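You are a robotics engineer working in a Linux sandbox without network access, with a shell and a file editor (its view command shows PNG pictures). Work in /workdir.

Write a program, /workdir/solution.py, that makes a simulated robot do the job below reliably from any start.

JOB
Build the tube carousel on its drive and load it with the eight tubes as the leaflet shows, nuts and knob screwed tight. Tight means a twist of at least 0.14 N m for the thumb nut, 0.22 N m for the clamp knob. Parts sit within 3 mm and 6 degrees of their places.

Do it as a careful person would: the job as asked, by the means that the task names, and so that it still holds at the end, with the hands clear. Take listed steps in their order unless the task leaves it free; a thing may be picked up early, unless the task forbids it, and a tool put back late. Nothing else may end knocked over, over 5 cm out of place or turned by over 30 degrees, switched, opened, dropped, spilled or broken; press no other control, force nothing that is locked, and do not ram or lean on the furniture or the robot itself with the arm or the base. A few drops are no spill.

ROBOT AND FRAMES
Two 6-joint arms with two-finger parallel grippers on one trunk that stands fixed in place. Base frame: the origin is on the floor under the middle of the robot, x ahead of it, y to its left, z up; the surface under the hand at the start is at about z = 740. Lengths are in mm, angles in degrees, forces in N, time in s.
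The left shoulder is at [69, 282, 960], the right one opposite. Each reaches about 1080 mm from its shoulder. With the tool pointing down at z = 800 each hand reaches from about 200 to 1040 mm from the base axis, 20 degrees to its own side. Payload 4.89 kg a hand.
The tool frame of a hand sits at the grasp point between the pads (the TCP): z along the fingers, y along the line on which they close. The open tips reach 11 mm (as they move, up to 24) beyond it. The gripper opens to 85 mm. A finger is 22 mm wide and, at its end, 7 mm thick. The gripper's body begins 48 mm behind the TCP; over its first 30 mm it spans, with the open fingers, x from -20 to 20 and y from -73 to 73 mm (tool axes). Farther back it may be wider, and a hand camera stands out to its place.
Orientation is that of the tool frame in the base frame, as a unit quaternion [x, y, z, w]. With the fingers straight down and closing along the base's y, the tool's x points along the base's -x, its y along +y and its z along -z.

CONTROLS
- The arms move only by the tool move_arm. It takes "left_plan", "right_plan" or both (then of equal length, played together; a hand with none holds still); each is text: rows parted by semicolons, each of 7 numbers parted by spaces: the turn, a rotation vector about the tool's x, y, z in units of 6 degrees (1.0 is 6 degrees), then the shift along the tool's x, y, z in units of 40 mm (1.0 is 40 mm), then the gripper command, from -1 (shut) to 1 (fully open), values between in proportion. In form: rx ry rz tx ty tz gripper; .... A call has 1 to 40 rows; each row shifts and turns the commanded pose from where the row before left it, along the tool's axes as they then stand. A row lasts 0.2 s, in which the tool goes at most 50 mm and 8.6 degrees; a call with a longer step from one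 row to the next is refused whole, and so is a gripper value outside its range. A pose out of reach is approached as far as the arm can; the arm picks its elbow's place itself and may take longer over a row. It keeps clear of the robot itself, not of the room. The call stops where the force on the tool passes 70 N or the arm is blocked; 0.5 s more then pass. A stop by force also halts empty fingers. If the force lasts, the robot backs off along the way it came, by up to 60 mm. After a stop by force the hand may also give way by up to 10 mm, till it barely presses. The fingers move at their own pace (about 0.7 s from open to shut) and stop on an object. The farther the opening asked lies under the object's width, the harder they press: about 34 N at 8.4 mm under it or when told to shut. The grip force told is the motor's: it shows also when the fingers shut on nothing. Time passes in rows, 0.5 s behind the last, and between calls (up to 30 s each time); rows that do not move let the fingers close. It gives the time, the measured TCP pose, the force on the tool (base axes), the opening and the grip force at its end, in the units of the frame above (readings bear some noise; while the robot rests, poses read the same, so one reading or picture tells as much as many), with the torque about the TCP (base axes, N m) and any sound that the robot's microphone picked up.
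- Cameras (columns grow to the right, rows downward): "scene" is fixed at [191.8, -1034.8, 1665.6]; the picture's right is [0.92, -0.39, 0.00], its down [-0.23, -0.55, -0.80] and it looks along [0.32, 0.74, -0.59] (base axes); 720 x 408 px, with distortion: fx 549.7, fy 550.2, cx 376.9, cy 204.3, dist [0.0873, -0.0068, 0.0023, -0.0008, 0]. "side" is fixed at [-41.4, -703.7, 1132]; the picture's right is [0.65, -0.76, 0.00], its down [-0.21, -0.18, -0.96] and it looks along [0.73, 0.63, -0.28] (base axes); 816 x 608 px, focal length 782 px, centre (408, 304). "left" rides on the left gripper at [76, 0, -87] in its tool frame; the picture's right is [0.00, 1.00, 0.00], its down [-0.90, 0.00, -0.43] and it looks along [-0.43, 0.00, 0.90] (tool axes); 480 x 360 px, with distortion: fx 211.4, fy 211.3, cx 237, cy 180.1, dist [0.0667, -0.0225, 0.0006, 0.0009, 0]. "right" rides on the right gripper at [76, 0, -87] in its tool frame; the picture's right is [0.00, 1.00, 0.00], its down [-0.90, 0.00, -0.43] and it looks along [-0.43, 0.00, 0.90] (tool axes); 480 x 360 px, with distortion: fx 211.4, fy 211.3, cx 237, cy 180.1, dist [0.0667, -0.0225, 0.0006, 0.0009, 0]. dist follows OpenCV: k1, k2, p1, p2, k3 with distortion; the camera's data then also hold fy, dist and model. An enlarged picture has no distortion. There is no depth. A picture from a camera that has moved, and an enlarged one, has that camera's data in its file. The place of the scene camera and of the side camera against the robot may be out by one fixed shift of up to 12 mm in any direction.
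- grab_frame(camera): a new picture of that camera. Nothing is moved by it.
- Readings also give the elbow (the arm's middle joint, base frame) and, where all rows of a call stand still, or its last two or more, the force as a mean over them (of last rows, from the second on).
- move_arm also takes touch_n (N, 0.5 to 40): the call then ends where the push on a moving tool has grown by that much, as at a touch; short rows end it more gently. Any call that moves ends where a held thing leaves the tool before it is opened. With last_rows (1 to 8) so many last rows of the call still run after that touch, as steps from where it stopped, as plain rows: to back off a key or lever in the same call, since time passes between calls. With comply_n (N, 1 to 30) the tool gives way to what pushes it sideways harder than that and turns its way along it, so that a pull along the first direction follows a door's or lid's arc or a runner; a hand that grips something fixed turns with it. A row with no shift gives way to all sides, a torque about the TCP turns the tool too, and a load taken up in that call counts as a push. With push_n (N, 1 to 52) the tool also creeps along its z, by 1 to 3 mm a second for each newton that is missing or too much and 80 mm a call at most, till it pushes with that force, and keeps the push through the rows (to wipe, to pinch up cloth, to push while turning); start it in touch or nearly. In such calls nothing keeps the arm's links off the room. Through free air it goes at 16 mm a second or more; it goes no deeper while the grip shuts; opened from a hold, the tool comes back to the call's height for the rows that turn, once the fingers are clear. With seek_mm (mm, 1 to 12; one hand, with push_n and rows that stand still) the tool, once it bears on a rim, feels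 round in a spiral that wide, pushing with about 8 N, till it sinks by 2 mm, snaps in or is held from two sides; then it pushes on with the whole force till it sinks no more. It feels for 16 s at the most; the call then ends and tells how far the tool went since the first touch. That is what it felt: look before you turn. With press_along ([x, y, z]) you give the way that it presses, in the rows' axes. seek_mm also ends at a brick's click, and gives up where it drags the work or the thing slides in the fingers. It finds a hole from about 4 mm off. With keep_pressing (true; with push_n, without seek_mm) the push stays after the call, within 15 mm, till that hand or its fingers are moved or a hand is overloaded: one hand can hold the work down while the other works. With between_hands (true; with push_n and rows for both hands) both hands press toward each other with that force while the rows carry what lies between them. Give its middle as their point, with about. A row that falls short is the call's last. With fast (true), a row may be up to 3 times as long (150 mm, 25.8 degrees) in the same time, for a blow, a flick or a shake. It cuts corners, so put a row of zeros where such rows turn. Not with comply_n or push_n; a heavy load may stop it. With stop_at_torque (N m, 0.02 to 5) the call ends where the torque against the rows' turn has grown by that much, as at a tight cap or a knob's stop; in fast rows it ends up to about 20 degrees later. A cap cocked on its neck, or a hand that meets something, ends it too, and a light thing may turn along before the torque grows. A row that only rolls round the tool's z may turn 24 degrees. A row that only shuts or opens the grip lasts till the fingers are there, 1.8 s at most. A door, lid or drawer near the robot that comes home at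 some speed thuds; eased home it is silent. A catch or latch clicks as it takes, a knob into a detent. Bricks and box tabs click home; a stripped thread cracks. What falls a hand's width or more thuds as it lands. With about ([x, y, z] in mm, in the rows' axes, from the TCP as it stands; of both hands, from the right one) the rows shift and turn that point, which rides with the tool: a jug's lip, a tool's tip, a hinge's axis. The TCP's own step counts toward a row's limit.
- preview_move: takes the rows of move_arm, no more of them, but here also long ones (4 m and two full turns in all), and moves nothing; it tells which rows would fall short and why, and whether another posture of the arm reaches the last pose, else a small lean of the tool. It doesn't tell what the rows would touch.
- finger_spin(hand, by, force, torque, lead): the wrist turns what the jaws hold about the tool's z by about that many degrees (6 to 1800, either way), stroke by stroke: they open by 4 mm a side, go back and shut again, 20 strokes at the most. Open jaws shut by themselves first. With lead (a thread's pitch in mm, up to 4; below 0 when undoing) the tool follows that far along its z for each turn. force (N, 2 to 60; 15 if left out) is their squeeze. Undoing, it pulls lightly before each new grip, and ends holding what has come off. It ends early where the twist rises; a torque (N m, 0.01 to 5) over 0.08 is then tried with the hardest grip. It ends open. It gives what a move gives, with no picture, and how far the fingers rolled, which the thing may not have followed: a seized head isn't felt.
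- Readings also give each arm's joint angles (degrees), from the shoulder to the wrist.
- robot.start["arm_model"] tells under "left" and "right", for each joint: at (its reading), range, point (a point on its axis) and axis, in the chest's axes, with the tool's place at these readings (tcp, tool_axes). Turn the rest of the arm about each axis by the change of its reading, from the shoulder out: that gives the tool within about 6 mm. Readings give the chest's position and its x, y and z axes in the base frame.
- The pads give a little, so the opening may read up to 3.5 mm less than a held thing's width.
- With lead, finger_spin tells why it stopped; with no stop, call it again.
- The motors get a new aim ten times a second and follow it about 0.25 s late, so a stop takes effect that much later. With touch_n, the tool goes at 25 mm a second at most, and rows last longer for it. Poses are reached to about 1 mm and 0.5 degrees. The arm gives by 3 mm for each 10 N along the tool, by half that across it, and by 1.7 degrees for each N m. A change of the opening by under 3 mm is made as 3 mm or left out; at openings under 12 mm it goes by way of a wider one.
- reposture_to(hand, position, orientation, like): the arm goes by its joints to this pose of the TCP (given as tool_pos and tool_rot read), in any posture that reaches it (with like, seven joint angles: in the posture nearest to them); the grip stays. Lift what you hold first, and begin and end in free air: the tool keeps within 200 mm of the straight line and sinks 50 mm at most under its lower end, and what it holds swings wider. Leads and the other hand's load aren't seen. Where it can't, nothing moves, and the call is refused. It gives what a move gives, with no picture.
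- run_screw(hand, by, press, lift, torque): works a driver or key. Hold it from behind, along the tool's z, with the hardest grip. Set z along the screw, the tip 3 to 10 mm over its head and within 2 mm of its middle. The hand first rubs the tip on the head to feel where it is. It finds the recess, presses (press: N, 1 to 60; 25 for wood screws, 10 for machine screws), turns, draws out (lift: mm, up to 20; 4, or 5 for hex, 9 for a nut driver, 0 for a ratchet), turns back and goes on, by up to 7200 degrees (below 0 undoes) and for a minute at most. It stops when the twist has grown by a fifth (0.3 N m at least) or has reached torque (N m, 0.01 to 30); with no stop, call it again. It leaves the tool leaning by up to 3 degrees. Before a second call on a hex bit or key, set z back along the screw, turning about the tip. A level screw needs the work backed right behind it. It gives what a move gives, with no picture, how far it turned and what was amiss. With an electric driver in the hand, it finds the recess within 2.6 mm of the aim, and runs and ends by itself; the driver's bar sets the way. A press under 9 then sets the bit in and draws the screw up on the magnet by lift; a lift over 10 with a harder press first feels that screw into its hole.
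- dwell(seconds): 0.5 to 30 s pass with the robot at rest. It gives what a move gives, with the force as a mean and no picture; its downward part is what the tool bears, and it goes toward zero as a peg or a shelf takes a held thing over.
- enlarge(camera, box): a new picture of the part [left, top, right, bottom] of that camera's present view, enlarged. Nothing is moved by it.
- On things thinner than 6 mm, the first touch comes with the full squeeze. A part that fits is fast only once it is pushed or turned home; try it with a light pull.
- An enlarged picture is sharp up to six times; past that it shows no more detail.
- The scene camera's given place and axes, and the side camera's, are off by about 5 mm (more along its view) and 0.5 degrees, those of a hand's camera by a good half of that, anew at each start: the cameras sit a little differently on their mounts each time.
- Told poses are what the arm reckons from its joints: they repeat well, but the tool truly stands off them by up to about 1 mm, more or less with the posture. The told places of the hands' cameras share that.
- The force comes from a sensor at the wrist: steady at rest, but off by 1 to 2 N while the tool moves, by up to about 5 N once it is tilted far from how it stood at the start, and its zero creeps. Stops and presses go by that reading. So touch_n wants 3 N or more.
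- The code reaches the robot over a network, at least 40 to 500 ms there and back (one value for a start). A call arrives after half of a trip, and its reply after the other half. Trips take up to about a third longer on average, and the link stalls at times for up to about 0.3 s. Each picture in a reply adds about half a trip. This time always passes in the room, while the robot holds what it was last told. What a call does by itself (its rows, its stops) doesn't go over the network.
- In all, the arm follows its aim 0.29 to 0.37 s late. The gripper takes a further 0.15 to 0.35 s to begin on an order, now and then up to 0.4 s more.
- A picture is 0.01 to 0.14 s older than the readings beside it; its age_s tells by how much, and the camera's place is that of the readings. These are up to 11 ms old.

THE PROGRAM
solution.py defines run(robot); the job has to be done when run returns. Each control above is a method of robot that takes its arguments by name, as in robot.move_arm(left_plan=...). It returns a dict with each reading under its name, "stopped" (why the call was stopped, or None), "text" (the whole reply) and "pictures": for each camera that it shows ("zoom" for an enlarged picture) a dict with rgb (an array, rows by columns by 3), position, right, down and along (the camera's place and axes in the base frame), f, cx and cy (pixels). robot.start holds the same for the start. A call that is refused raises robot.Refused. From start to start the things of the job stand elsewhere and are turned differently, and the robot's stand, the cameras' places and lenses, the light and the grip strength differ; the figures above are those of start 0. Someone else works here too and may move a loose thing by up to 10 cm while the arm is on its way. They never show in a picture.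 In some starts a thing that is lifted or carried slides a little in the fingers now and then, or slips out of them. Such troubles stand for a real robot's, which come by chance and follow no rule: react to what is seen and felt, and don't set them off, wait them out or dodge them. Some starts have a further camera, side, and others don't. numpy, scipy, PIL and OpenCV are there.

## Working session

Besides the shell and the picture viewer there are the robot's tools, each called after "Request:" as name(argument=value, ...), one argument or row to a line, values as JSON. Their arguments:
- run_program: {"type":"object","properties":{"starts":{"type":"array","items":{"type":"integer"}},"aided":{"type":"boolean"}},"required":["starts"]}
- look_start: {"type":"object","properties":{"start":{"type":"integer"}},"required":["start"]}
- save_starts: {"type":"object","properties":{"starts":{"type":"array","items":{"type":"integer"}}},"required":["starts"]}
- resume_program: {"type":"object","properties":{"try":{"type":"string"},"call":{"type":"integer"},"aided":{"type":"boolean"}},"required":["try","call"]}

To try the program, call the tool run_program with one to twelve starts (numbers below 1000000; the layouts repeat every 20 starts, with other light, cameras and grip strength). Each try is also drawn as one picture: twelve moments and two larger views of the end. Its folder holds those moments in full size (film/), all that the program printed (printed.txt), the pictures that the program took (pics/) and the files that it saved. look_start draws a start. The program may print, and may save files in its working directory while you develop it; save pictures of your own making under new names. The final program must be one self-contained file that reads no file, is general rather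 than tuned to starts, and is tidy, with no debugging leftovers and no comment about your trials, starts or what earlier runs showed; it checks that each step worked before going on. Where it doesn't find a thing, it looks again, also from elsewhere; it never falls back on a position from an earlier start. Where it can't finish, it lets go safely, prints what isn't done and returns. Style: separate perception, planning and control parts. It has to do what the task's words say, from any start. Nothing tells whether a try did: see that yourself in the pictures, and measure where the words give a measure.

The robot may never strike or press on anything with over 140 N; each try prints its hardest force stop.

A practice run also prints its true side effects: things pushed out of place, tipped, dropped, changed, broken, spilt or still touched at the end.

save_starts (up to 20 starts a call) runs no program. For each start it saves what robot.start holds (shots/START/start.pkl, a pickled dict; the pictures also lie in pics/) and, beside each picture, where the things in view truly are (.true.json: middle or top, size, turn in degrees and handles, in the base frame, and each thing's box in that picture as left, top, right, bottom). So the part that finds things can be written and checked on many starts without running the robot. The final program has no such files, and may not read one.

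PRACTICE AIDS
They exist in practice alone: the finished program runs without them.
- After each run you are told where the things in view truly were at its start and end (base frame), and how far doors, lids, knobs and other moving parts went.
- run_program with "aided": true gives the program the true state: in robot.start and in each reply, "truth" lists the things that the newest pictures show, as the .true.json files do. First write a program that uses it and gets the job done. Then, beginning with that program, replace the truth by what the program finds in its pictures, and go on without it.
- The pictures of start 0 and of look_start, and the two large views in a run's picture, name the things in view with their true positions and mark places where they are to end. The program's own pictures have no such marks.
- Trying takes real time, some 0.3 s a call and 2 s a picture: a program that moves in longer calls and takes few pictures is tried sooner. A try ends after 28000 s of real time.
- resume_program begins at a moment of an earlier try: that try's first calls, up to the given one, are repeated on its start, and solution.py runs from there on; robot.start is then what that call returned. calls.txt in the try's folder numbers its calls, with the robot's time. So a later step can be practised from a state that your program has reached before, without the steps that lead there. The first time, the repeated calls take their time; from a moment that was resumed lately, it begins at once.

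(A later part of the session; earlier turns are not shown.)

```bash
cd /workdir && cat src/00_geometry.py src/05_things.py src/07_body.py
```

```text
"""Builds the tube carousel on its drive and loads it with the eight tubes.

The file runs from geometry and the things of the job through perception, planning and control to the
job itself. Lengths are in mm, angles in degrees, forces in N, all in the robot's base frame.
"""
from contextlib import suppress
from copy import copy
from dataclasses import dataclass, replace
from functools import lru_cache
from itertools import chain, product

import cv2
import numpy as np
from scipy.optimize import least_squares
from scipy.spatial.transform import Rotation

# ======================================================================================
# GEOMETRY
# ======================================================================================

X, Y, Z = np.eye(3)


def unit(v):
    v = np.asarray(v, float)
    return v / np.maximum(np.linalg.norm(v, axis=-1, keepdims=True), 1e-9)


def turn(axis, degrees=1.0):
    return cv2.Rodrigues(np.radians(degrees) * np.asarray(axis, float))[0]


def heading(degrees):
    a = np.radians(degrees)
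    return np.stack([np.cos(a), np.sin(a), np.zeros_like(a)], -1)


def bearing(v):
    return float(np.degrees(np.arctan2(v[1], v[0])))


def wrap(degrees, period=360.0):
    return (degrees + period / 2) % period - period / 2


def angle_between(a, b):
    return float(np.degrees(np.arccos(np.clip(unit(a) @ unit(b), -1, 1))))


def swing(a, b):
    """The shortest turn that takes direction a to direction b, as a rotation vector."""
    return unit(np.cross(a, b)) * angle_between(a, b)


def flat_distance(a, b):
    return float(np.hypot(a[0] - b[0], a[1] - b[1]))


def at_height(p, z):
    return np.array([p[0], p[1], z], float)


class Pose:
    """A rigid frame: origin p and axes R (columns)."""

    def __init__(self, p=(0, 0, 0), R=None):
        self.p = np.array(p, float)
        self.R = np.eye(3) if R is None else np.array(R, float)

    def __matmul__(self, other):
        return Pose(self.p + self.R @ other.p, self.R @ other.R)

    def inverse(self):
        return Pose(-self.R.T @ self.p, self.R.T)

    def apply(self, points):
        return np.asarray(points, float) @ self.R.T + self.p

    def local(self, points):
        return (np.asarray(points, float) - self.p) @ self.R

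    def shifted(self, by):
        return Pose(self.p + by, self.R)

    def nudged(self, step):
        """Shifted by step[:3] and turned by the rotation vector step[3:6], in its own axes."""
        return self @ Pose(step[:3], turn(step[3:6]))

    def turn_to(self, other):
        return Rotation.from_matrix(self.R.T @ other.R).as_rotvec(degrees=True)

    @property
    def axis(self):
        return self.R[:, 2]

    @property
    def yaw(self):
        return bearing(self.R[:, 0])

    @property
    def pitch(self):
        """The turn about its y axis, which is to be level, that leans it from upright."""
        return bearing((self.R[2, 2], -self.R[2, 0]))


def upright(p, yaw=0.0):
    return Pose(p, turn(Z, yaw))


def leaning(yaw, pitch):
    return turn(Z, yaw) @ turn(Y, pitch)


def pointing_down(yaw=0.0):
    """Tool axes with the fingers down; at yaw 0 the camera is on the robot's side and looks ahead."""
    return turn(Z, yaw) @ np.diag([-1.0, 1.0, -1.0])


class Solid:
    """A box (half has three sizes) or a cylinder (half is its radius and half its height) about a pose."""

    def __init__(self, pose, half):
        self.pose, self.half, self.round = pose, np.array(half, float), len(half) == 2

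    def placed(self, pose):
        return Solid(pose @ self.pose, self.half)

    def grown(self, by):
        return Solid(self.pose, self.half + by)

    @property
    def top(self):
        return self.hull()[:, 2].max()

    @property
    def bears(self):
        """Whether it is a level slab, broad enough for a dropped part to stay on."""
        return bool(self.pose.axis[2] > 0.99 and self.half[:-1].min() >= 40 and self.half[-1] <= 20)

    def distance(self, points):
        q = np.abs(self.pose.local(points))
        if self.round:
            q = np.stack([np.hypot(q[..., 0], q[..., 1]), q[..., 2]], -1)
        q = q - self.half
        return np.linalg.norm(np.maximum(q, 0), axis=-1) + np.minimum(q.max(-1), 0)

    def entry(self, eye, points):
        """For each point, after what share of the way from the eye to it the solid is met; 1 if it isn't."""
        start = self.pose.local(eye)
        ray = self.pose.local(points) - start + 1e-9
        flat = slice(2 if self.round else 0, 3)
        half = self.half[1:] if self.round else self.half
        bounds = (np.array([-half, half])[:, None] - start[flat]) / ray[:, flat]
        enter, leave = bounds.min(0).max(1), bounds.max(0).min(1)
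        if self.round:
            power = (ray[:, :2] ** 2).sum(1)
            nearest = -(ray[:, :2] @ start[:2]) / power
            spread = np.sqrt(np.maximum(nearest ** 2 - (start[:2] @ start[:2] - self.half[0] ** 2) / power, 0))
            enter, leave = np.maximum(enter, nearest - spread), np.minimum(leave, nearest + spread)
        return np.where(np.maximum(enter, 0) < np.minimum(leave, 1), enter, 1.0)

    def blocks(self, eye, points):
        return self.entry(eye, points) < 1

    def hull(self, spacing=np.inf):
        """Points on its surface: those that span it, and more if they are to lie closer than spacing."""
        ticks = [np.linspace(-h, h, int(2 * h / spacing) + 2) for h in self.half]
        if self.round:
            rim = self.half[0] * heading(np.linspace(0, 360, 10 + int(self.half[0] / 2), endpoint=False))
            return self.pose.apply(np.concatenate([rim + z * Z for z in ticks[1]]))
        grid = np.stack(np.meshgrid(*ticks), -1).reshape(-1, 3)
        return self.pose.apply(grid[np.isclose(np.abs(grid), self.half).any(1)])


def box(low, high):
    return Solid(Pose(np.add(low, high) / 2), np.subtract(high, low) / 2)


def cylinder(radius, low, high, centre=(0, 0)):
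    return Solid(Pose(at_height(centre, (low + high) / 2)), (radius, (high - low) / 2))


# ======================================================================================
# THE THINGS OF THE JOB
# ======================================================================================

TABLE = 740.0
AXIS = np.zeros((1, 3))
STUDS = 50 * heading(45 + 90 * np.arange(4.0))
POCKETS = 74 * heading(22.5 + 45 * np.arange(8.0))
SCREWS = np.array([[x, y, 8.3] for x in (-63, 63) for y in (-68, 68)])
RACK_PLACES = np.array([[x, y, 4] for x in (-24, 24) for y in (-75, -25, 25, 75)])
SHAFT_TOP, STUD_TOP = 132.0, 115.0                  # above the table, on the drive


@dataclass(frozen=True, eq=False)
class Kind:
    """A kind of part. Its frame has the origin in the middle of the underside and z along its axis."""
    name: str
    colour: str
    radius: float
    height: float
    solids: tuple           # the first is the one to hold it by
    seat: float             # how high above the table its underside ends up
    entry: float            # how high the underside is when it first meets what it goes on or into
    grip_width: float
    grip_level: float       # the fingers close on the axis at this level ...
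    grip_depth: float       # ... and this far beyond the TCP,
    floor: float = 0.0      # their tips staying above this level
    squeeze: float = 12.0   # by how much less than its width the jaws are asked to open
    snag: float = 12.0      # how far above its rest it is at least, if it has caught on something
    period: float = 0.0     # the turn after which it looks the same; 0 for a round part
    reversible: bool = False    # whether either end may be its underside
    glide: float = 0.0      # how far it slides down by itself, where the hand can't follow
    thread: float = 0.0     # length of thread that it runs down
    pitch: float = 0.0
    torque: float = 0.0     # N m to tighten it with

    def depth(self, axes):
        """How far the part reaches below its origin when it has these axes."""
        return -min((solid.hull() @ axes[2]).min() for solid in self.solids)


RING = Kind("thrust ring", "brass", 22, 12, (cylinder(22, 0, 12),), seat=36, entry=SHAFT_TOP,
            grip_width=44, grip_level=6, grip_depth=18, reversible=True, glide=28)
LOWER_DISC = Kind("lower disc", "black", 90, 64,
                  (cylinder(16, 8, 48), cylinder(90, 0, 8), *(cylinder(3, 8, 67, s) for s in STUDS)),
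                  seat=48, entry=SHAFT_TOP, grip_width=32, grip_level=33, grip_depth=14, floor=8, period=90)
SPACER = Kind("spacer", "orange", 9, 40, (cylinder(9, 0, 40),), seat=56, entry=STUD_TOP,
              grip_width=18, grip_level=26, grip_depth=14, squeeze=9, reversible=True)
UPPER_DISC = Kind("upper disc", "grey", 90, 22, (cylinder(16, 4, 22), cylinder(90, 0, 4)), seat=96,
                  entry=SHAFT_TOP, grip_width=32, grip_level=13, grip_depth=16, floor=4, period=90)
NUT = Kind("thumb nut", "brass", 11, 14, (cylinder(11, 4, 14), cylinder(7, 0, 4)), seat=100, entry=STUD_TOP,
           grip_width=21.5, grip_level=8, grip_depth=18, squeeze=9, snag=5, thread=6, pitch=1.0, torque=0.2)
KNOB = Kind("clamp knob", "red", 20, 22, (cylinder(20, 8, 22), cylinder(14, 0, 8)), seat=118, entry=SHAFT_TOP,
            grip_width=39.5, grip_level=13, grip_depth=14, snag=6, thread=7.5, pitch=1.25, torque=0.32)
BLUE_TUBE, CREAM_TUBE = (
    Kind(f"{colour}-capped tube", colour, 9, 100, (cylinder(9.2, 84, 100), cylinder(8, 0, 84)), seat=52,
         entry=100, grip_width=18.3, grip_level=88, grip_depth=13, squeeze=6, snag=4.5)
    for colour in ("blue", "cream"))
TUBES = (BLUE_TUBE, CREAM_TUBE)

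# The leaflet's steps: which parts go where on the carousel. With the drive's arrow pointing along -x,
# the blue caps fill the half on the +y side.
STEPS = {RING: AXIS, LOWER_DISC: AXIS, SPACER: STUDS, UPPER_DISC: AXIS, NUT: STUDS, KNOB: AXIS,
         BLUE_TUBE: POCKETS[:4], CREAM_TUBE: POCKETS[4:]}


@dataclass(eq=False)
class Part:
    kind: Kind
    pose: Pose

    @property
    def middle(self):
        return self.pose.apply(self.kind.height / 2 * Z)

    @property
    def body(self):
        """The middle of the piece that it is held by."""
        return self.pose.apply(self.kind.solids[0].pose.p)

    @property
    def lean(self):
        return angle_between(self.pose.axis, Z)

    @property
    def standing(self):
        return self.lean < 12

    def solids(self):
        return [solid.placed(self.pose) for solid in self.kind.solids]

    def hull(self, spacing=np.inf):
        return np.concatenate([solid.hull(spacing) for solid in self.solids()])

    def frames(self):
        """The poses that describe it equally well and whose y axis is level, for the pads to close along."""
        kind, axis = self.kind, self.pose.axis
        if kind.period or not 12 < self.lean < 168:
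            return [self.pose @ Pose(R=turn(Z, spin)) for spin in np.arange(0, 360, kind.period or 15)]
        ends = [Pose(self.pose.p, leaning(bearing(axis), self.lean))]
        if kind.reversible:
            ends.append(ends[0] @ Pose(kind.height * Z, turn(Y, 180)))
        return [end @ Pose(R=turn(Z, spin)) for end in ends for spin in (0, 180)]


# The fixtures, each in its own frame on the table. The drive's arrow points along its -x.
ARROW_SOLIDS = tuple(box((x - 13, -half, 0), (x, half, 9)) for x, half in ((-66, 14.5), (-79, 9.5), (-91, 5)))
DRIVE_SOLIDS = (box((-70, -75, 0), (70, 75, 8)), *ARROW_SOLIDS, cylinder(56, 0, 32), cylinder(24, 32, 36),
                cylinder(8.5, 36, 88), cylinder(4, 88, SHAFT_TOP))
RACK_SOLIDS = (box((-45, -99, 0), (45, 99, 35)), box((-45, -110, 0), (45, 110, 4)))
LEAFLET_SHEET = Pose((0, 0, 2), turn(Y, -60))       # x runs up the sheet from the middle of its foot
LEAFLET_SOLIDS = (box((0, -213, -6), (307, 213, 4)).placed(LEAFLET_SHEET), box((0, -210, 0), (195, 210, 3)),
                  box((80, -150, 0), (195, 150, 130)))
# The rack is screwed to the bench, so the walls and the stores along them stand fixed in its frame.
WALL_SOLIDS = (box((206, -1500, -50), (400, 1500, 1500)), box((-1500, 362, -50), (400, 600, 1500)),
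               box((75, -1500, 0), (210, -620, 110)))
TABLE_EDGES = (-605, -920)                          # front and right, in the rack's frame


# ======================================================================================
# THE ROBOT'S BODY
# ======================================================================================

SIDES = {"left": 1, "right": -1}
WIDE_OPEN = 85.0
PAD_HALF = 11.0
CAMERA = Pose((76.2, 0, -86.6), turn(Y, -25.5) @ turn(Z, 90))        # nominal, in the tool's frame
ROLL_LIMIT = 170.0
UPPER_ARM, FOREARM = 425.0, 392.0
HOUSING = np.array([[0, 0, -100, 39], [0, 0, -130, 41], [0, 0, -160, 43], [0, 0, -195, 46], [80, 0, -101, 27],
                    [55, 0, -118, 22], [-42, 0, -100, 22]], float)   # balls: middle and radius


def tip_reach(opening):
    """How far the finger tips lie beyond the TCP."""
    return 23.7 - 12.7 * ((opening - 15) / 70) ** 2


def gripper_solids(opening):
    """The pads, the links behind them and the palm, in the tool's frame."""
    tip, inner = tip_reach(opening), opening / 2
    finger = [((-PAD_HALF, inner, tip - 20), (PAD_HALF, inner + 7.5, tip)),
              ((-PAD_HALF, inner, tip - 38), (PAD_HALF, inner + 13, tip - 20)),
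              ((-15, inner + 1, tip - 56), (15, inner + 30, tip - 38)),
              ((-20, 10, -95), (20, 62 + opening / 6.5, tip - 56))]
    mirrored = [((a[0], -b[1], a[2]), (b[0], -a[1], b[2])) for a, b in finger]
    return [box(*corners) for corners in finger + mirrored] + [box((-20, -38, -95), (20, 38, -48))]


class Arm:
    """Where an arm's joints lie for a pose of its tool, with the elbow up. slack is below 0 out of reach."""

    def __init__(self, side, tool):
        sign = SIDES[side]
        shoulder = np.array([60, 420 * sign, 960.0])
        wrist = tool.p - 242 * tool.axis
        span = max(flat_distance(wrist, shoulder), 135.0)
        self.bearing = bearing(wrist - shoulder) + sign * np.degrees(np.arcsin(134 / span))
        inward = heading(self.bearing - 90 * sign)
        outward = sign * unit(np.cross(inward, tool.axis))
        self.roll = np.degrees(np.arctan2(-outward @ tool.R[:, 1], -outward @ tool.R[:, 0]))
        end = wrist - 100 * outward - 127 * inward
        length, ahead = np.linalg.norm(end - shoulder), unit(end - shoulder)
        self.stretch = length / (UPPER_ARM + FOREARM)
        self.slack = min(800 * (0.98 - self.stretch), 800 * (self.stretch - 0.27), span - 240,
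                         ROLL_LIMIT - abs(self.roll), 100 * (0.88 - abs(inward @ tool.axis)))
        along = min((UPPER_ARM ** 2 - FOREARM ** 2 + length ** 2) / (2 * length), UPPER_ARM)
        self.elbow = shoulder + along * ahead + np.sqrt(UPPER_ARM ** 2 - along ** 2) * sign * np.cross(inward, ahead)
        joints = np.array([wrist, wrist - 100 * outward, end + 63 * inward, end, self.elbow])
        forearm = np.linspace(end, self.elbow, 8)[1:-1]
        self.balls = np.concatenate([np.c_[joints, [62, 62, 55, 62, 70]], np.c_[forearm, [45] * 6]])
```

```bash
cd /workdir && cat src/30_planning.py
```

```text
# ======================================================================================
# PLANNING: what is in the way, by which route a hand goes, and how it takes a part
# ======================================================================================

TRAVEL_MARGIN = 25.0        # room kept all round while a hand travels
LEAST_MARGIN = 3.0          # room needed where it takes or leaves a part ...
AMPLE_MARGIN = 14.0         # ... and the room there beyond which more is no better
JAW_PLAY = 12.0             # by how much the jaws open wider than a part
HOVER = 20.0                # how far a carried part stops above its entry
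TILTS = (0, 15, -15, 25, -25, 35, -35, 45, -45, 55, 65)     # about the closing line; above 0 the camera rises
STEEPEST_TILT = 78.0
TIP_ROOM = 2.25             # between the finger tips and the ground
LONGEST_FALL = 6.0          # of a part that is let go where the finger tips would touch the table before it does


@dataclass
class Berth:
    """Where a part is to be let go."""
    pose: Pose
    entry: float                # the level of its origin at which it first meets something there
    spot: np.ndarray = None     # its place on the carousel, if it goes there

    def at(self, level):
        return Pose(at_height(self.pose.p, level), self.pose.R)

    def within(self, carousel, kind):
        """The same berth on a carousel that was measured to stand in this frame."""
        yaw = self.pose.yaw + (wrap(carousel.yaw - self.pose.yaw, kind.period) if kind.period else 0)
        return replace(self, pose=upright(at_height(carousel.apply(self.spot), self.pose.p[2]), yaw))


class Bench:
    """What is known to stand on the bench."""

    def __init__(self):
        self.drive = self.rack = self.leaflet = None
        self.carousel = None        # its frame on the table; it can turn a little on the drive
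        self.loose, self.fitted = [], []
        self.open_spots = {kind: list(spots) for kind, spots in STEPS.items()}

    @property
    def due(self):
        """The kind of part that is to be fitted next."""
        return next((kind for kind, spots in self.open_spots.items() if spots), None)

    def missing(self, kind):
        return len(self.open_spots[kind]) - len(self.stock(kind))

    def complete(self):
        return all(self.missing(kind) <= 0 for kind in STEPS)

    def stock(self, kind):
        return [part for part in self.loose if part.kind is kind]

    def enter_as_fitted(self, part, spot):
        self.loose.remove(part)
        self.fitted.append(part)
        self.open_spots[part.kind] = [other for other in self.open_spots[part.kind] if other is not spot]

    def fixtures(self):
        known = ((self.drive, DRIVE_SOLIDS), (self.rack, RACK_SOLIDS + WALL_SOLIDS), (self.leaflet, LEAFLET_SOLIDS))
        return [solid.placed(pose) for pose, solids in known if pose for solid in solids]

    def solids(self, without=None):
        parts = [part for part in self.loose + self.fitted if part is not without]
        return self.fixtures() + [solid for part in parts for solid in part.solids()]

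    def holds(self, point):
        """Whether the point lies over the table, between its edges and the walls."""
        return np.all(self.rack.local(point)[:2] > TABLE_EDGES) and all(
            solid.placed(self.rack).distance(point) > 0 for solid in WALL_SOLIDS)

    def seat(self, kind, spot):
        return self.carousel @ Pose(spot + kind.seat * Z)

    def carousel_solids(self, kinds):
        """The solids that the carousel will have once the parts of these kinds are on it."""
        return [solid.placed(self.seat(kind, spot)) for kind in kinds for spot in STEPS[kind] for solid in kind.solids]

    def spot_under(self, part):
        """The open spot on the carousel at which a loose part has gone down as far as it goes by itself."""
        kind = part.kind
        for spot in self.open_spots[kind] if part.standing else ():
            offset = part.pose.p - self.seat(kind, spot).p
            if np.hypot(*offset[:2]) < 0.7 * min(kind.radius, 15) and -5 < offset[2] < kind.thread + 4:
                return spot
        return None

    def carousel_berths(self, kind):
        return [Berth(self.seat(kind, spot) @ upright((kind.glide + kind.thread) * Z, yaw), TABLE + kind.entry, spot)
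                for spot in self.open_spots[kind] for yaw in np.arange(0, 360, kind.period or 15)]

    def table_berths(self, part, lean):
        """Berths at the roomy places in front of the drive that are nearest to the part, where it leans so. Its
        top doesn't face the drive, as a hand has to come from that side to stand it up."""
        kind = part.kind
        ahead, aside = np.meshgrid(np.arange(-260, -40, 20.0), np.arange(-340, 341, 20.0))
        spots = self.drive.apply(np.stack([ahead, aside, 0 * ahead], -1).reshape(-1, 3))
        solids = self.solids(without=part if abs(part.lean - lean) > 20 else None) + self.carousel_solids(STEPS)
        room = np.min([solid.distance(spots + z * Z) for solid in solids for z in (0, 50)], 0)
        room -= max(kind.radius, kind.height / 2 if lean else 0)
        merit = 10 * np.minimum(room, 65) - np.linalg.norm(spots - part.middle, axis=1)
        berths = []
        for _ in range(3):
            spot = spots[merit.argmax()]
            merit[np.linalg.norm(spots - spot, axis=1) < 110] = -np.inf
            for axes in (leaning(yaw, pitch) for pitch in {lean, -lean} for yaw in range(0, 360, 15)):
                level = TABLE + kind.depth(axes)
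                if axes[:, 2] @ self.drive.R[:, 0] < 0.1:
                    berths.append(Berth(Pose(at_height(spot - kind.height / 2 * axes[:, 2], level), axes), level))
        return berths


@lru_cache(maxsize=None)
def hand_balls(opening):
    """The hand as balls (middle and radius) in the tool's frame; its boxes count as points on their faces."""
    points = np.concatenate([solid.hull(max(7.0, min(solid.half))) for solid in gripper_solids(opening)])
    return np.concatenate([np.c_[points, np.zeros(len(points))], HOUSING])


class Body:
    """An arm with its hand and what that holds (a part with its pose in the tool's frame), among solids."""

    def __init__(self, side, opening, solids, load=None):
        self.side, self.solids = side, solids
        points = load.hull(10) if load else np.zeros((0, 3))
        self.balls = np.concatenate([hand_balls(round(opening)), np.c_[points, np.zeros(len(points))]])

    def room(self, tools):
        """For each pose of the tool the distance to the nearest solid, up to twice the travel margin; below 0
        out of reach. The table, whose level is known exactly, counts as farther off than it is."""
        arms = [Arm(self.side, tool) for tool in tools]
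        hands = np.array([tool.apply(self.balls[:, :3]) for tool in tools])
        links, origins = np.array([arm.balls for arm in arms]), np.array([tool.p for tool in tools])
        lowest = np.minimum((hands[..., 2] - self.balls[:, 3]).min(1), (links[..., 2] - links[..., 3]).min(1) - 10)
        room = np.minimum([2 * TRAVEL_MARGIN if arm.slack > 0 else arm.slack for arm in arms],
                          3 * (lowest - TABLE) + 7)
        for solid in self.solids:
            room = np.minimum(room, (solid.distance(links[..., :3]) - links[..., 3]).min(1))
            near = solid.distance(origins) < 260
            if near.any():
                room[near] = np.minimum(room[near], (solid.distance(hands[near]) - self.balls[:, 3]).min(1))
        return room


def between(side, start, end, step=40.0, twist=8.0):
    """Poses from start to end in even steps; the wrist rolls the way that stays within its range."""
    def coordinates(tool):
        lean, arm = swing(-Z, tool.axis), Arm(side, tool)
        yaw, expected = bearing(-(turn(-lean) @ tool.R)[:, 0]), arm.bearing + arm.roll
        return np.r_[tool.p, lean, expected + wrap(yaw - expected)]

    first = coordinates(start)
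    change = coordinates(end) - first
    count = int(max(np.linalg.norm(change[:3]) / step, (np.linalg.norm(change[3:6]) + abs(change[6])) / twist)) + 1
    states = first + change * np.arange(1, count + 1)[:, None] / count
    return [Pose(state[:3], turn(state[3:6]) @ pointing_down(state[6])) for state in states]


def way_out(side, tool, level, slant=False):
    """The tool raised to the level, straight up or first back along its axis, and leaned away from the
    shoulder as far as it takes to stay within reach."""
    rise = max(level - tool.p[2], 0)
    back = tool.axis * min(rise / max(-tool.axis[2], 0.1), 200) * slant
    tool = Pose(at_height(tool.p - back, tool.p[2] + rise), tool.R)
    across = heading(Arm(side, tool).bearing - 90)
    leaned = (Pose(tool.p, turn(across, lean) @ tool.R) for lean in range(0, 41, 5))
    return next((pose for pose in leaned if Arm(side, pose).stretch < 0.97), tool)


def is_clear(body, start, waypoints, margin=TRAVEL_MARGIN):
    """Whether the body has the margin all the way; near either end, nearly the room that it has there."""
    tools = [start] + [tool for a, b in zip([start] + waypoints, waypoints)
                       for tool in between(body.side, a, b, 15, 6)]
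    places, ends = np.array([tool.p for tool in tools]), [start, waypoints[-1]]
    needed = np.full(len(tools), margin)
    for end, room in zip(ends, body.room(ends)):
        away = np.hypot(*(places - end.p)[:, :2].T) + [np.linalg.norm(end.turn_to(tool)) / 2 for tool in tools]
        needed = np.minimum(needed, min(0.7 * room, room - 1, AMPLE_MARGIN) + 0.2 * away)
    return np.all(body.room(tools[::4]) >= needed[::4]) and np.all(body.room(tools) >= needed)


def route(body, start, goal, margin=TRAVEL_MARGIN):
    """The lowest list of waypoints on which the body gets to the goal with room to spare, or None."""
    if body.room([goal])[0] < 0:
        return None
    if is_clear(body, start, [goal], margin):
        return [goal]
    for detour, level in product((False, True), np.arange(min(start.p[2], goal.p[2]), 1140, 30)):
        hub = [Pose((480, 150 * SIDES[body.side], level), pointing_down())] if detour else []
        for leaving, arriving in ((0, 0), (1, 0), (0, 1)):
            waypoints = [way_out(body.side, start, level, leaving), *hub,
                         way_out(body.side, goal, level, arriving), goal]
            if is_clear(body, start, waypoints, margin):
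                return waypoints
    return None


def sidestep(body, start):
    """The nearest pose beside the start from which the way up is free."""
    steps = [0 * X] + [length * heading(angle) for length in (25, 50, 100) for angle in range(0, 360, 45)]
    return next((aside for aside in map(start.shifted, steps)
                 if is_clear(body, start, [aside, way_out(body.side, aside, start.p[2] + 120)])), start)


def low_route(body, start, goal):
    """A route that keeps a load near the table as far as there is room for that, or None."""
    start, climb, options = sidestep(body, start), goal.p[2] - start.p[2], []
    for rise in np.arange(0, climb - 40, 25):
        raised = start.shifted(rise * Z)
        line = between(body.side, raised, Pose(at_height(goal.p, raised.p[2]), goal.R), 25, 180)
        options += [(flat_distance(via.p, start.p) * (climb - rise), raised, via)
                    for via, room in zip(line, body.room(line)) if room > 1.6 * TRAVEL_MARGIN]
    for saving, raised, via in sorted(options, key=lambda option: -option[0]):
        rest = saving > 4000 and is_clear(body, start, [raised, via]) and route(body, via, goal)
        if rest:
            return [start, raised, via, *rest]
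    rest = route(body, start, goal)
    return rest and [start, *rest]


@dataclass
class Transfer:
    """How one hand moves a part to a berth."""
    part: Part
    side: str
    grip: Pose              # the tool in the part's frame ...
    frame: Pose             # ... when that is taken to be this one
    lift: np.ndarray        # the way from there to where the hand waits and looks
    berth: Berth
    cost: float


def grasp(kind, tilt, taken, left):
    """The tool in the frame of a part that has the pitch taken and is to be left with another one, and for what
    length of the part the pads get a hold. They stay off the ground at the first pitch, and nearly so at the last."""
    axes, tip = turn(Y, tilt - taken) @ pointing_down(), tip_reach(kind.grip_width)
    ticks = np.arange(-16, 16.1, 0.5)
    shifts = np.stack(np.meshgrid(ticks, [0], ticks), -1).reshape(-1, 3)
    origins = kind.grip_level * Z - kind.grip_depth * axes[:, 2] + shifts
    middle, half = kind.solids[0].pose.p[2], kind.solids[0].half[1]
    contact = (np.arange(middle - half + 0.25, middle + half, 0.5)[:, None] * Z - origins[:, None]) @ axes
    on_pads = (np.abs(contact[..., 0]) < PAD_HALF - 1) & (np.abs(contact[..., 2] - tip + 19) < 18)
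    tips = origins[:, None] + np.array([(-PAD_HALF, 0, tip), (PAD_HALF, 0, tip)]) @ axes.T
    first, last = (np.maximum(kind.floor + TIP_ROOM - kind.depth(ground) - (tips @ ground[2]).min(1), 0)
                   for ground in (turn(Y, taken), turn(Y, left)))
    hold = np.minimum(0.5 * on_pads.sum(1), 10) * (first == 0) * (last < LONGEST_FALL)
    best = np.argmax(hold - 0.15 * np.linalg.norm(shifts, axis=1) - 0.3 * last)
    return Pose(origins[best], axes), hold[best]


def cheapest(body, options, target=None):
    """The best of the options, each a cost, a choice and the tool's poses on the way. Lack of room adds to
    the cost, and so does a target that the camera can't see from the last pose."""
    best = (np.inf, None)
    for cost, choice, tools in sorted(options, key=lambda option: option[0]):
        if cost >= best[0]:
            break
        room = body.room(tools[:1])[0]
        if room < LEAST_MARGIN or cost + 4 * (AMPLE_MARGIN - room) >= best[0]:
            continue
        room = min(room, body.room(tools[1:]).min())
        cost += 4 * max(AMPLE_MARGIN - room, 0)
        if target is not None and any(solid.blocks((tools[-1] @ CAMERA).p, target[None])[0] for solid in body.solids):
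            cost += 40
        if room >= LEAST_MARGIN and cost < best[0]:
            best = (cost, choice)
    return best


def ways_to_take(side, part, frames, grip):
    for frame in frames:
        tool = frame @ grip
        arm = Arm(side, tool)
        may_slant = tool.axis[2] > -0.99 and not (part.standing and part.kind in TUBES)
        for slant in range(1 + may_slant) if arm.slack > 0 else ():
            lift = way_out(side, tool, tool.p[2] + 45, slant).p - tool.p
            lift *= min(80 / np.linalg.norm(lift), 1)
            beyond = [way_out(side, tool, tool.p[2] + rise, slant) for rise in (165, 125, 85)]
            yield (15 * slant + 0.06 * abs(arm.roll), (frame, lift),
                   [tool, *beyond, *(tool.shifted(share * lift) for share in (0.25, 0.5, 0.75, 1))])


def ways_to_leave(side, part, berths, grip):
    tips = grip.apply([(x, 0, tip_reach(part.kind.grip_width)) for x in (-PAD_HALF, PAD_HALF)])
    for berth in berths:
        fall = max(TABLE + TIP_ROOM - berth.pose.apply(tips)[:, 2].min(), 0)
        berth = replace(berth, pose=berth.pose.shifted(fall * Z), entry=berth.entry + fall)
        tools = [berth.at(level) @ grip for level in np.linspace(berth.pose.p[2], berth.entry + HOVER, 6)]
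        arm = Arm(side, tools[0])
        if arm.slack > 0 and angle_between(tools[0].axis, -Z) < STEEPEST_TILT:
            yield 0.06 * abs(arm.roll) + 0.05 * flat_distance(berth.pose.p, part.middle) + 3 * fall, berth, tools


def by_pitch(things, pitch_of):
    groups = {}
    for thing in things:
        groups.setdefault(wrap(round(pitch_of(thing))), []).append(thing)
    return groups


def plan_transfer(part, berths, solids):
    """The best way to take the part and leave it at one of the berths, or None."""
    kind, options, best = part.kind, [], None
    frames = by_pitch(part.frames(), lambda frame: 0 if kind.period or part.standing else frame.pitch)
    berths = by_pitch(berths, lambda berth: berth.pose.pitch)
    for side, tilt, taken, left in product(SIDES, TILTS, frames, berths):
        steepest = max(abs(tilt), abs(wrap(tilt - taken + left)))
        if steepest < STEEPEST_TILT:
            grip, hold = grasp(kind, tilt, taken, left)
            crossing = 0.25 * max(-SIDES[side] * part.middle[1], 0)
            options += [(crossing + 1.5 * steepest + 5 * (10 - hold), side, grip, taken, left)] * int(hold >= 4)
    for cost, side, grip, taken, left in sorted(options, key=lambda option: option[0]):
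        if best and cost >= best.cost:
            break
        body = Body(side, kind.grip_width + JAW_PLAY, solids)
        taking, way = cheapest(body, ways_to_take(side, part, frames[taken], grip), part.body)
        leaving, berth = cheapest(body, ways_to_leave(side, part, berths[left], grip)) if way else (0, None)
        if berth and (best is None or cost + taking + leaving < best.cost):
            best = Transfer(part, side, grip, *way, berth, cost + taking + leaving)
    return best


def plan_fitting(bench, part):
    return plan_transfer(part, bench.carousel_berths(part.kind), bench.solids(without=part))


def plan_rearrangement(bench, part):
    """A transfer that stands the part up at a roomy place on the table, or at least brings that nearer.
    Failing all else, the fingers may come to rest on a low edge beside it."""
    solids, own = bench.solids(without=part), 0 if part.standing or part.kind.period else round(part.lean)
    tall = [solid for solid in solids if solid.top > part.hull()[:, 2].min() + 10]
    tries = [(lean, solids) for lean in dict.fromkeys((0, min(own, 90), own))] + [(own, tall)]
    plans = (plan_transfer(part, bench.table_berths(part, lean), obstacles) for lean, obstacles in tries)
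    return next(filter(None, plans), None)


def plan_advance(bench, parts):
    """A transfer that fits one of the parts or stands it up; else one that makes room for that. Or None."""
    direct = ((plan_fitting if part.standing else plan_rearrangement)(bench, part) for part in parts)
    crowd = parts + [other for other in bench.loose if other not in parts
                     and other.solids()[0].distance(parts[0].body) < 60]
    return next(filter(None, chain(direct, (plan_rearrangement(bench, part) for part in crowd))), None)


def awkward_parts(bench):
    """The loose parts that would be hard to get at once the disc that is due is on the drive."""
    kinds = list(STEPS)
    later = [part for part in bench.loose if kinds.index(part.kind) > kinds.index(bench.due)]
    for part in later:
        if flat_distance(part.middle, bench.drive.p) < 190 and part.kind not in TUBES:
            solids = [solid for other in later if other is not part for solid in other.solids()]
            solids += bench.fixtures() + bench.carousel_solids(kinds[:kinds.index(part.kind)])
            plan = part.standing and plan_transfer(part, bench.carousel_berths(part.kind), solids)
            if not plan or plan.cost > 66:
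                yield part


def plan_unloading(bench, side, part, grip):
    """A berth on the table for a part that is already held so, or None."""
    body = Body(side, part.kind.grip_width + JAW_PLAY, bench.solids())
    berths = (cheapest(body, ways_to_leave(side, part, bench.table_berths(part, lean), grip))[1]
              for lean in (0, 90, 180))
    return next(filter(None, berths), None)
```

```bash
cd /workdir && cat src/40_control.py src/45_scout.py
```

```text
# ======================================================================================
# CONTROL: the hands
# ======================================================================================

WAITING = {"left": (400, 330, 1060), "right": (400, -380, 1060)}
STROKE = 320.0              # the wrist's roll in one stroke of spinning a nut down


class Setback(Exception):
    """Something didn't go as planned; after a new look the step can be tried again."""


class Impasse(Exception):
    """The job can't be taken any further."""


class Hand:
    """One arm with its gripper and its camera."""

    def __init__(self, robot, side, bench):
        self.robot, self.side, self.bench = robot, side, bench
        self.lens = robot.start["pictures"][side]
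        self.mount, self.white = CAMERA, None
        self.bias = np.zeros(3)     # from the tool's reading to its steadier place as the pictures tell it
        self.drive = None           # where this hand finds the drive
        self.load = None            # the part that it holds, with its pose in the tool's frame
        self.gripped = 0.0          # the opening at which the fingers last stopped on a part
        self.asked = WIDE_OPEN
        self.read(robot.start)

    def read(self, reply):
        axes = Rotation.from_quat(reply[f"{self.side}_tool_rot"]).as_matrix()
        self.pose = Pose(reply[f"{self.side}_tool_pos"] + self.bias, axes)
        self.opening = reply[f"{self.side}_width"]

    @property
    def held_pose(self):
        return self.pose @ self.load.pose

    def solids(self):
        """The fingers, a little closer together than they are, so that their edges aren't taken for a part's."""
        return [solid.placed(self.pose) for solid in gripper_solids(self.opening - 1.2)]

    def look(self, points=None, solids=()):
        """A picture, enlarged on the points if there are any; the solids and the fingers may be in the way."""
        size = np.array(self.lens["rgb"].shape[1::-1], float)
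        middle = half = size / 2
        if points is not None:
            local = (self.pose @ self.mount).local(points)
            rays = np.clip(local[:, :2] / np.maximum(local[:, 2:], 20), -1.2, 1.2)
            rays *= 1 + np.polyval([*self.lens["dist"][1::-1], 0], (rays ** 2).sum(1, keepdims=True))
            pixels = np.clip(rays * self.lens["f"] + (self.lens["cx"], self.lens["cy"]), 0, size)
            half = half * np.clip(((np.ptp(pixels, axis=0) + 8) / size).max(), 1 / 6, 1)
            middle = np.clip((pixels.min(0) + pixels.max(0)) / 2, half, size - half)
        corners = [int(round(n)) for n in (*(middle - half), *(middle + half))]
        picture = self.robot.enlarge(camera=self.side, box=corners)["pictures"]["zoom"]
        axes = Rotation.from_matrix(np.array([picture[name] for name in ("right", "down", "along")]).T)
        told = Pose(picture["position"], axes.as_matrix()) @ CAMERA.inverse()
        self.bias += 0.4 * (told.p - self.pose.p)
        self.pose = told
        if self.white is None:
            self.white = table_colour(picture["rgb"])
        return View(picture, told, self.mount, self.white, [*solids, *self.solids()])

    def follow(self, tools, **options):
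        """Takes the tool through these poses, one for each row. Tells why it was stopped, if it was."""
        rows = [" ".join(f"{n:.5f}" for n in (*a.turn_to(b) / 6, *a.local(b.p) / 40, 2 * self.asked / WIDE_OPEN - 1))
                for a, b in zip([self.pose] + tools, tools)]
        for first in range(0, len(rows), 40):
            reply = self.robot.move_arm(**{f"{self.side}_plan": ";".join(rows[first:first + 40])}, **options)
            self.read(reply)
            if self.load and (self.opening < self.gripped - 3.5 or "left the tool" in (reply["stopped"] or "")):
                name, self.load = self.load.kind.name, None
                raise Setback(f"the {name} slipped out of the fingers")
            if reply["stopped"]:
                return reply["stopped"]
        return None

    def move(self, *waypoints):
        """Goes through free air from waypoint to waypoint, and comes to rest at each."""
        tools = [self.pose]
        for waypoint in waypoints:
            leg = between(self.side, tools[-1], waypoint, 32 if self.load else 45)
            if len(leg) > 1 or waypoint is waypoints[-1] or np.linalg.norm(waypoint.p - tools[-1].p) > 2:
                tools += leg + [waypoint] * 2
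        stopped = self.follow(tools[1:])
        if stopped:
            raise Setback(f"the {self.side} arm was stopped: {stopped}")

    def travel(self, goal, opening=None):
        """Goes to the goal round what stands on the bench; empty fingers open as asked on the way."""
        if self.load:
            body = Body(self.side, self.load.kind.grip_width, self.bench.solids(), self.load)
            waypoints = low_route(body, self.pose, goal)
        else:
            self.asked = opening or self.asked
            body = Body(self.side, self.asked, self.bench.solids())
            waypoints = route(body, self.pose, goal)
        waypoints = waypoints or route(body, self.pose, goal, TRAVEL_MARGIN / 3)
        if waypoints is None:
            raise Setback(f"the {self.side} hand has no clear way to {goal.p.round()}")
        self.move(*waypoints)

    def wait_aside(self):
        place = Pose(WAITING[self.side], pointing_down())
        if np.linalg.norm(self.pose.p - place.p) > 10:
            self.travel(place, WIDE_OPEN)

    def feel(self, *legs, force=8.0):
        """Goes slowly along the legs, each a pose and a step, and tells whether it touched something."""
        tools = [self.pose]
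        for goal, step in legs:
            tools += between(self.side, tools[-1], goal, step)
        return bool(self.follow(tools[1:], touch_n=force))

    def seek(self):
        """Feels round for the opening while pressing down lightly, and sinks into it."""
        self.follow([self.pose] * 2, push_n=10, seek_mm=4, press_along=list(-self.pose.R[2]))

    def set_jaws(self, opening):
        self.asked = float(np.clip(opening, 0, WIDE_OPEN))
        self.follow([self.pose])

    def grip(self, kind, squeeze):
        self.set_jaws(kind.grip_width - squeeze)
        self.gripped = self.opening
        if not -4.5 < self.opening - kind.grip_width < 2.5:
            raise Setback(f"the fingers closed to {self.opening} mm, not on the {kind.name}")

    def release(self):
        width, self.load = self.load.kind.grip_width, None
        self.set_jaws(width + JAW_PLAY)

    def roll(self, degrees, advance=0.0, **options):
        """Rolls the tool about its axis, clockwise seen from behind, while it advances along it."""
        count = int(abs(degrees) / 23.5) + 1
        step, tools = Pose(advance / count * Z, turn(Z, degrees / count)), [self.pose]
        for _ in range(count):
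            tools.append(tools[-1] @ step)
        return self.follow(tools[1:], **options)

    def spin_down(self, kind, centre, strokes):
        """Runs a nut or knob down its thread in long, light strokes. The wrist starts rolled fully back."""
        for _ in range(strokes):
            self.grip(kind, 4)
            resisted = self.roll(Arm(self.side, self.pose).roll + STROKE / 2, stop_at_torque=0.1)
            self.set_jaws(kind.grip_width + 9)
            centre = centre - kind.pitch * STROKE / 360 * Z
            if resisted:
                break
            self.roll(Arm(self.side, self.pose).roll - STROKE / 2)
            self.follow([Pose(centre, pointing_down(self.pose.yaw + 180))])

    def tighten(self, kind):
        """Turns the nut or knob between the open fingers until it is tight; tells whether it got so."""
        for _ in range(4):
            reply = self.robot.finger_spin(hand=self.side, by=720, lead=kind.pitch, torque=kind.torque)
            self.read(reply)
            self.asked = min(self.opening, WIDE_OPEN)
            if "rose to the torque" in reply["text"]:
                return True
        return False


# ======================================================================================
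# LOOKING ROUND: where the hands go to see, and what is concluded
# ======================================================================================

OVERVIEWS = ((620, 20, 1060), (520, 200, 1100), (520, -60, 1100), (680, 120, 1100))
STATIONS = {"left": ((170, 330), (0, 320), (-240, 300), (-100, 30), (-330, 60)),    # ahead of and beside the drive
            "right": ((0, -280), (-240, -280), (170, -330), (60, -30), (-100, -600))}
STATION_LEVEL = 1080.0
CALIBRATION = ((0, 1040), (110, 915), (0, 915), (-110, 915))                # the tool's yaw and level


class Scout:
    """Finds the things of the job with the hands' cameras, and keeps the bench's record of them true."""

    def __init__(self, hands, bench):
        self.hands, self.bench = hands, bench
        self.active = hands["left"]

    def engage(self, side):
        """The hand of that side, once the other one is out of its way."""
        for hand in self.hands.values():
            if hand.side != side:
                hand.wait_aside()
        self.active = self.hands[side]
        return self.active

    def take_stock(self):
        for side in ("right", "left"):
            self.hands[side].wait_aside()
            self.hands[side].look()
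        self.find_fixtures(self.engage("left"))
        for side in SIDES:
            hand = self.engage(side)
            self.calibrate_hand(hand)
            if side == "left":
                self.find_fixtures(hand)
                self.find_tubes(hand)
            for station in STATIONS[side][:3]:
                if not self.bench.complete():
                    self.scan_from(side, station)
        self.search(self.bench.complete)

    def find_fixtures(self, hand):
        bench = self.bench
        for place in OVERVIEWS:
            hand.travel(Pose(place, pointing_down()), WIDE_OPEN)
            view = hand.look()
            drive, rack = find_drive(view), find_rack(view)
            if drive and rack and drive.holds(0.4) and rack.holds(0.25, 0.4):
                leaflet = find_leaflet(view, drive.pose)
                if leaflet.holds(0.3, 0.2):
                    bench.drive = bench.carousel = hand.drive or drive.pose
                    bench.rack, bench.leaflet = Pose(rack.pose.p, bench.drive.R), leaflet.pose
                    return
        raise Impasse("the drive, the rack and the leaflet aren't to be seen")

    def calibrate_hand(self, hand):
        """Learns from the drive's four screws how the camera sits on the hand, and where the drive is."""
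        drive = self.bench.drive
        for share in (1, 0.75, 1.2):
            seen = []
            for yaw, level in CALIBRATION:
                hand.travel(Pose(at_height(drive.p, level), pointing_down(share * yaw)), WIDE_OPEN)
                for number, screw in enumerate(drive.apply(SCREWS)):
                    view = hand.look(screw + 12 * heading([45, 135, 225, 315]))
                    sighting = locate(view, screw_shape, Pose(screw), 9)
                    if sighting.holds(0.4, 0.9):
                        seen.append((view, number, sighting.pose.p))
            if len(seen) >= 9:
                mount, found, error = calibrate(seen, drive)
                if error < 0.5:
                    hand.mount, hand.drive = mount, found
                    return
        raise Impasse(f"the {hand.side} camera can't be aligned on the drive's screws")

    def find_tubes(self, hand):
        bench = self.bench
        hand.travel(Pose(at_height(bench.rack.p, 1020), pointing_down()), WIDE_OPEN)
        view = hand.look(bench.rack.apply(box((-55, -110, 35), (55, 110, 105)).hull()))
        bench.rack = Pose(locate(view, rack_shape, bench.rack, 8).pose.p, bench.rack.R)
        for place in bench.rack.apply(RACK_PLACES):
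            kind = max(TUBES, key=lambda kind: colour_share(view, kind, Pose(place)))
            if colour_share(view, kind, Pose(place)) > 0.4:
                bench.loose.append(Part(kind, Pose(place)))

    def scan_from(self, side, station, yaw=0.0):
        place = Pose(at_height(self.bench.drive.apply((*station, 0)), STATION_LEVEL), pointing_down(yaw))
        with suppress(Setback):
            hand = self.engage(side)
            hand.travel(way_out(side, place, STATION_LEVEL), WIDE_OPEN)
            self.scan(hand)

    def scan(self, hand):
        """Strikes from the record the loose parts that have gone from view, and enters new ones."""
        bench = self.bench
        view = hand.look()
        for part in list(bench.loose):
            view.solids = bench.solids(without=part) + hand.solids()
            if (view.sees(part.solids()[0].grown(-1).hull()).all() and colour_share(view, part.kind, part.pose) < 0.3
                    and not self.sight(hand, part, 6)):
                bench.loose.remove(part)
        for spot in bench.open_spots[bench.due] if bench.missing(bench.due) > 0 else ():
            if view.shows(view.project(bench.seat(bench.due, spot).p)):
                self.enter(self.find_on_post(hand, bench.due, spot, 0.6))
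        view.solids = bench.solids() + hand.solids()
        for kinds, spots in candidates(view, [kind for kind in STEPS if bench.missing(kind) > 0]):
            for spot in filter(bench.holds, spots[:8]):
                reach = max(max(kind.radius, kind.height) for kind in kinds) + 18
                region = cylinder(reach, TABLE, TABLE + max(kind.height for kind in kinds), spot)
                self.enter(recognise(hand.look(region.hull(), bench.solids()), spot, kinds))
            view.solids = bench.solids() + hand.solids()

    def enter(self, part):
        """Enters a part as a loose one, unless it is one that is known already."""
        bench = self.bench
        if part and bench.open_spots[part.kind] and all(
                other.solids()[0].distance(part.body) > 2 for other in bench.loose + bench.fitted):
            bench.loose.append(part)

    def search(self, found):
        """Looks the bench over, from more and more sides, until found() holds."""
        for yaw in (0, 70, -70):
            for side in sorted(SIDES, key=lambda side: side != self.active.side):
                place = self.bench.drive.local(self.hands[side].pose.p)
                for station in sorted(STATIONS[side], key=lambda station: flat_distance(station, place)):
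                    if found():
                        return
                    self.scan_from(side, station, yaw)

    def view_of(self, hand, points, reach, part):
        """A picture of the points and their surroundings, in which all that is known but the part may hide things."""
        load = Part(hand.load.kind, hand.held_pose).solids() if hand.load else []
        return hand.look(np.concatenate([points + reach * way for way in (X, -X, Y, -Y)]),
                         self.bench.solids(without=part) + load)

    def sight(self, hand, part, reach, afresh=False):
        """Measures anew where the part is and, afresh, which way up. Tells whether it was found within reach."""
        view = self.view_of(hand, part.hull(), reach, part)
        sightings = [track(view, part, reach)] + (sightings_near(view, part.body, part.kind) if afresh else [])
        sightings = [sighting for sighting in sightings if is_part(view, part.kind, sighting)]
        if sightings:
            part.pose = max(sightings, key=lambda sighting: sighting.evidence).pose
        return bool(sightings)

    def sight_load(self, hand):
        """Measures anew how the held part sits in the fingers."""
        kind = hand.load.kind
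        points = Part(kind, hand.held_pose).hull()
        sighting = locate_in_grip(hand.look(np.concatenate([points + 4 * Z, points - 16 * Z])), kind, hand.held_pose)
        if not sighting.holds(0.3, 0.3):
            raise Setback(f"the {kind.name} isn't in the fingers as it should be")
        hand.load.pose = hand.pose.inverse() @ sighting.pose

    def find_on_post(self, hand, kind, spot, quality, expected=None):
        """The part of the kind that shows at this spot of the carousel, seated or caught higher up, or None."""
        seat, span = self.bench.seat(kind, spot), kind.entry - kind.seat
        points = Part(kind, seat).hull()
        view = self.view_of(hand, np.concatenate([points, points + span * Z]), 4, expected)
        sighting = locate_on_post(view, kind, seat, span)
        return Part(kind, sighting.pose) if is_part(view, kind, sighting) and sighting.holds(quality, 0.4) else None

    def measure_carousel(self, hand):
        """Brings the carousel's frame up to date, by its uppermost disc if that can be seen."""
        centre, twist = hand.drive.p, 0.0
        for disc in [part for part in self.bench.fitted if part.kind.period][-1:]:
            if not (hand.load and hand.load.kind.period) and self.sight(hand, disc, 2):
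                centre = disc.pose.p
            twist = wrap(disc.pose.yaw - hand.drive.yaw, disc.kind.period)
        self.bench.carousel = upright(at_height(centre, TABLE), hand.drive.yaw + twist)
```

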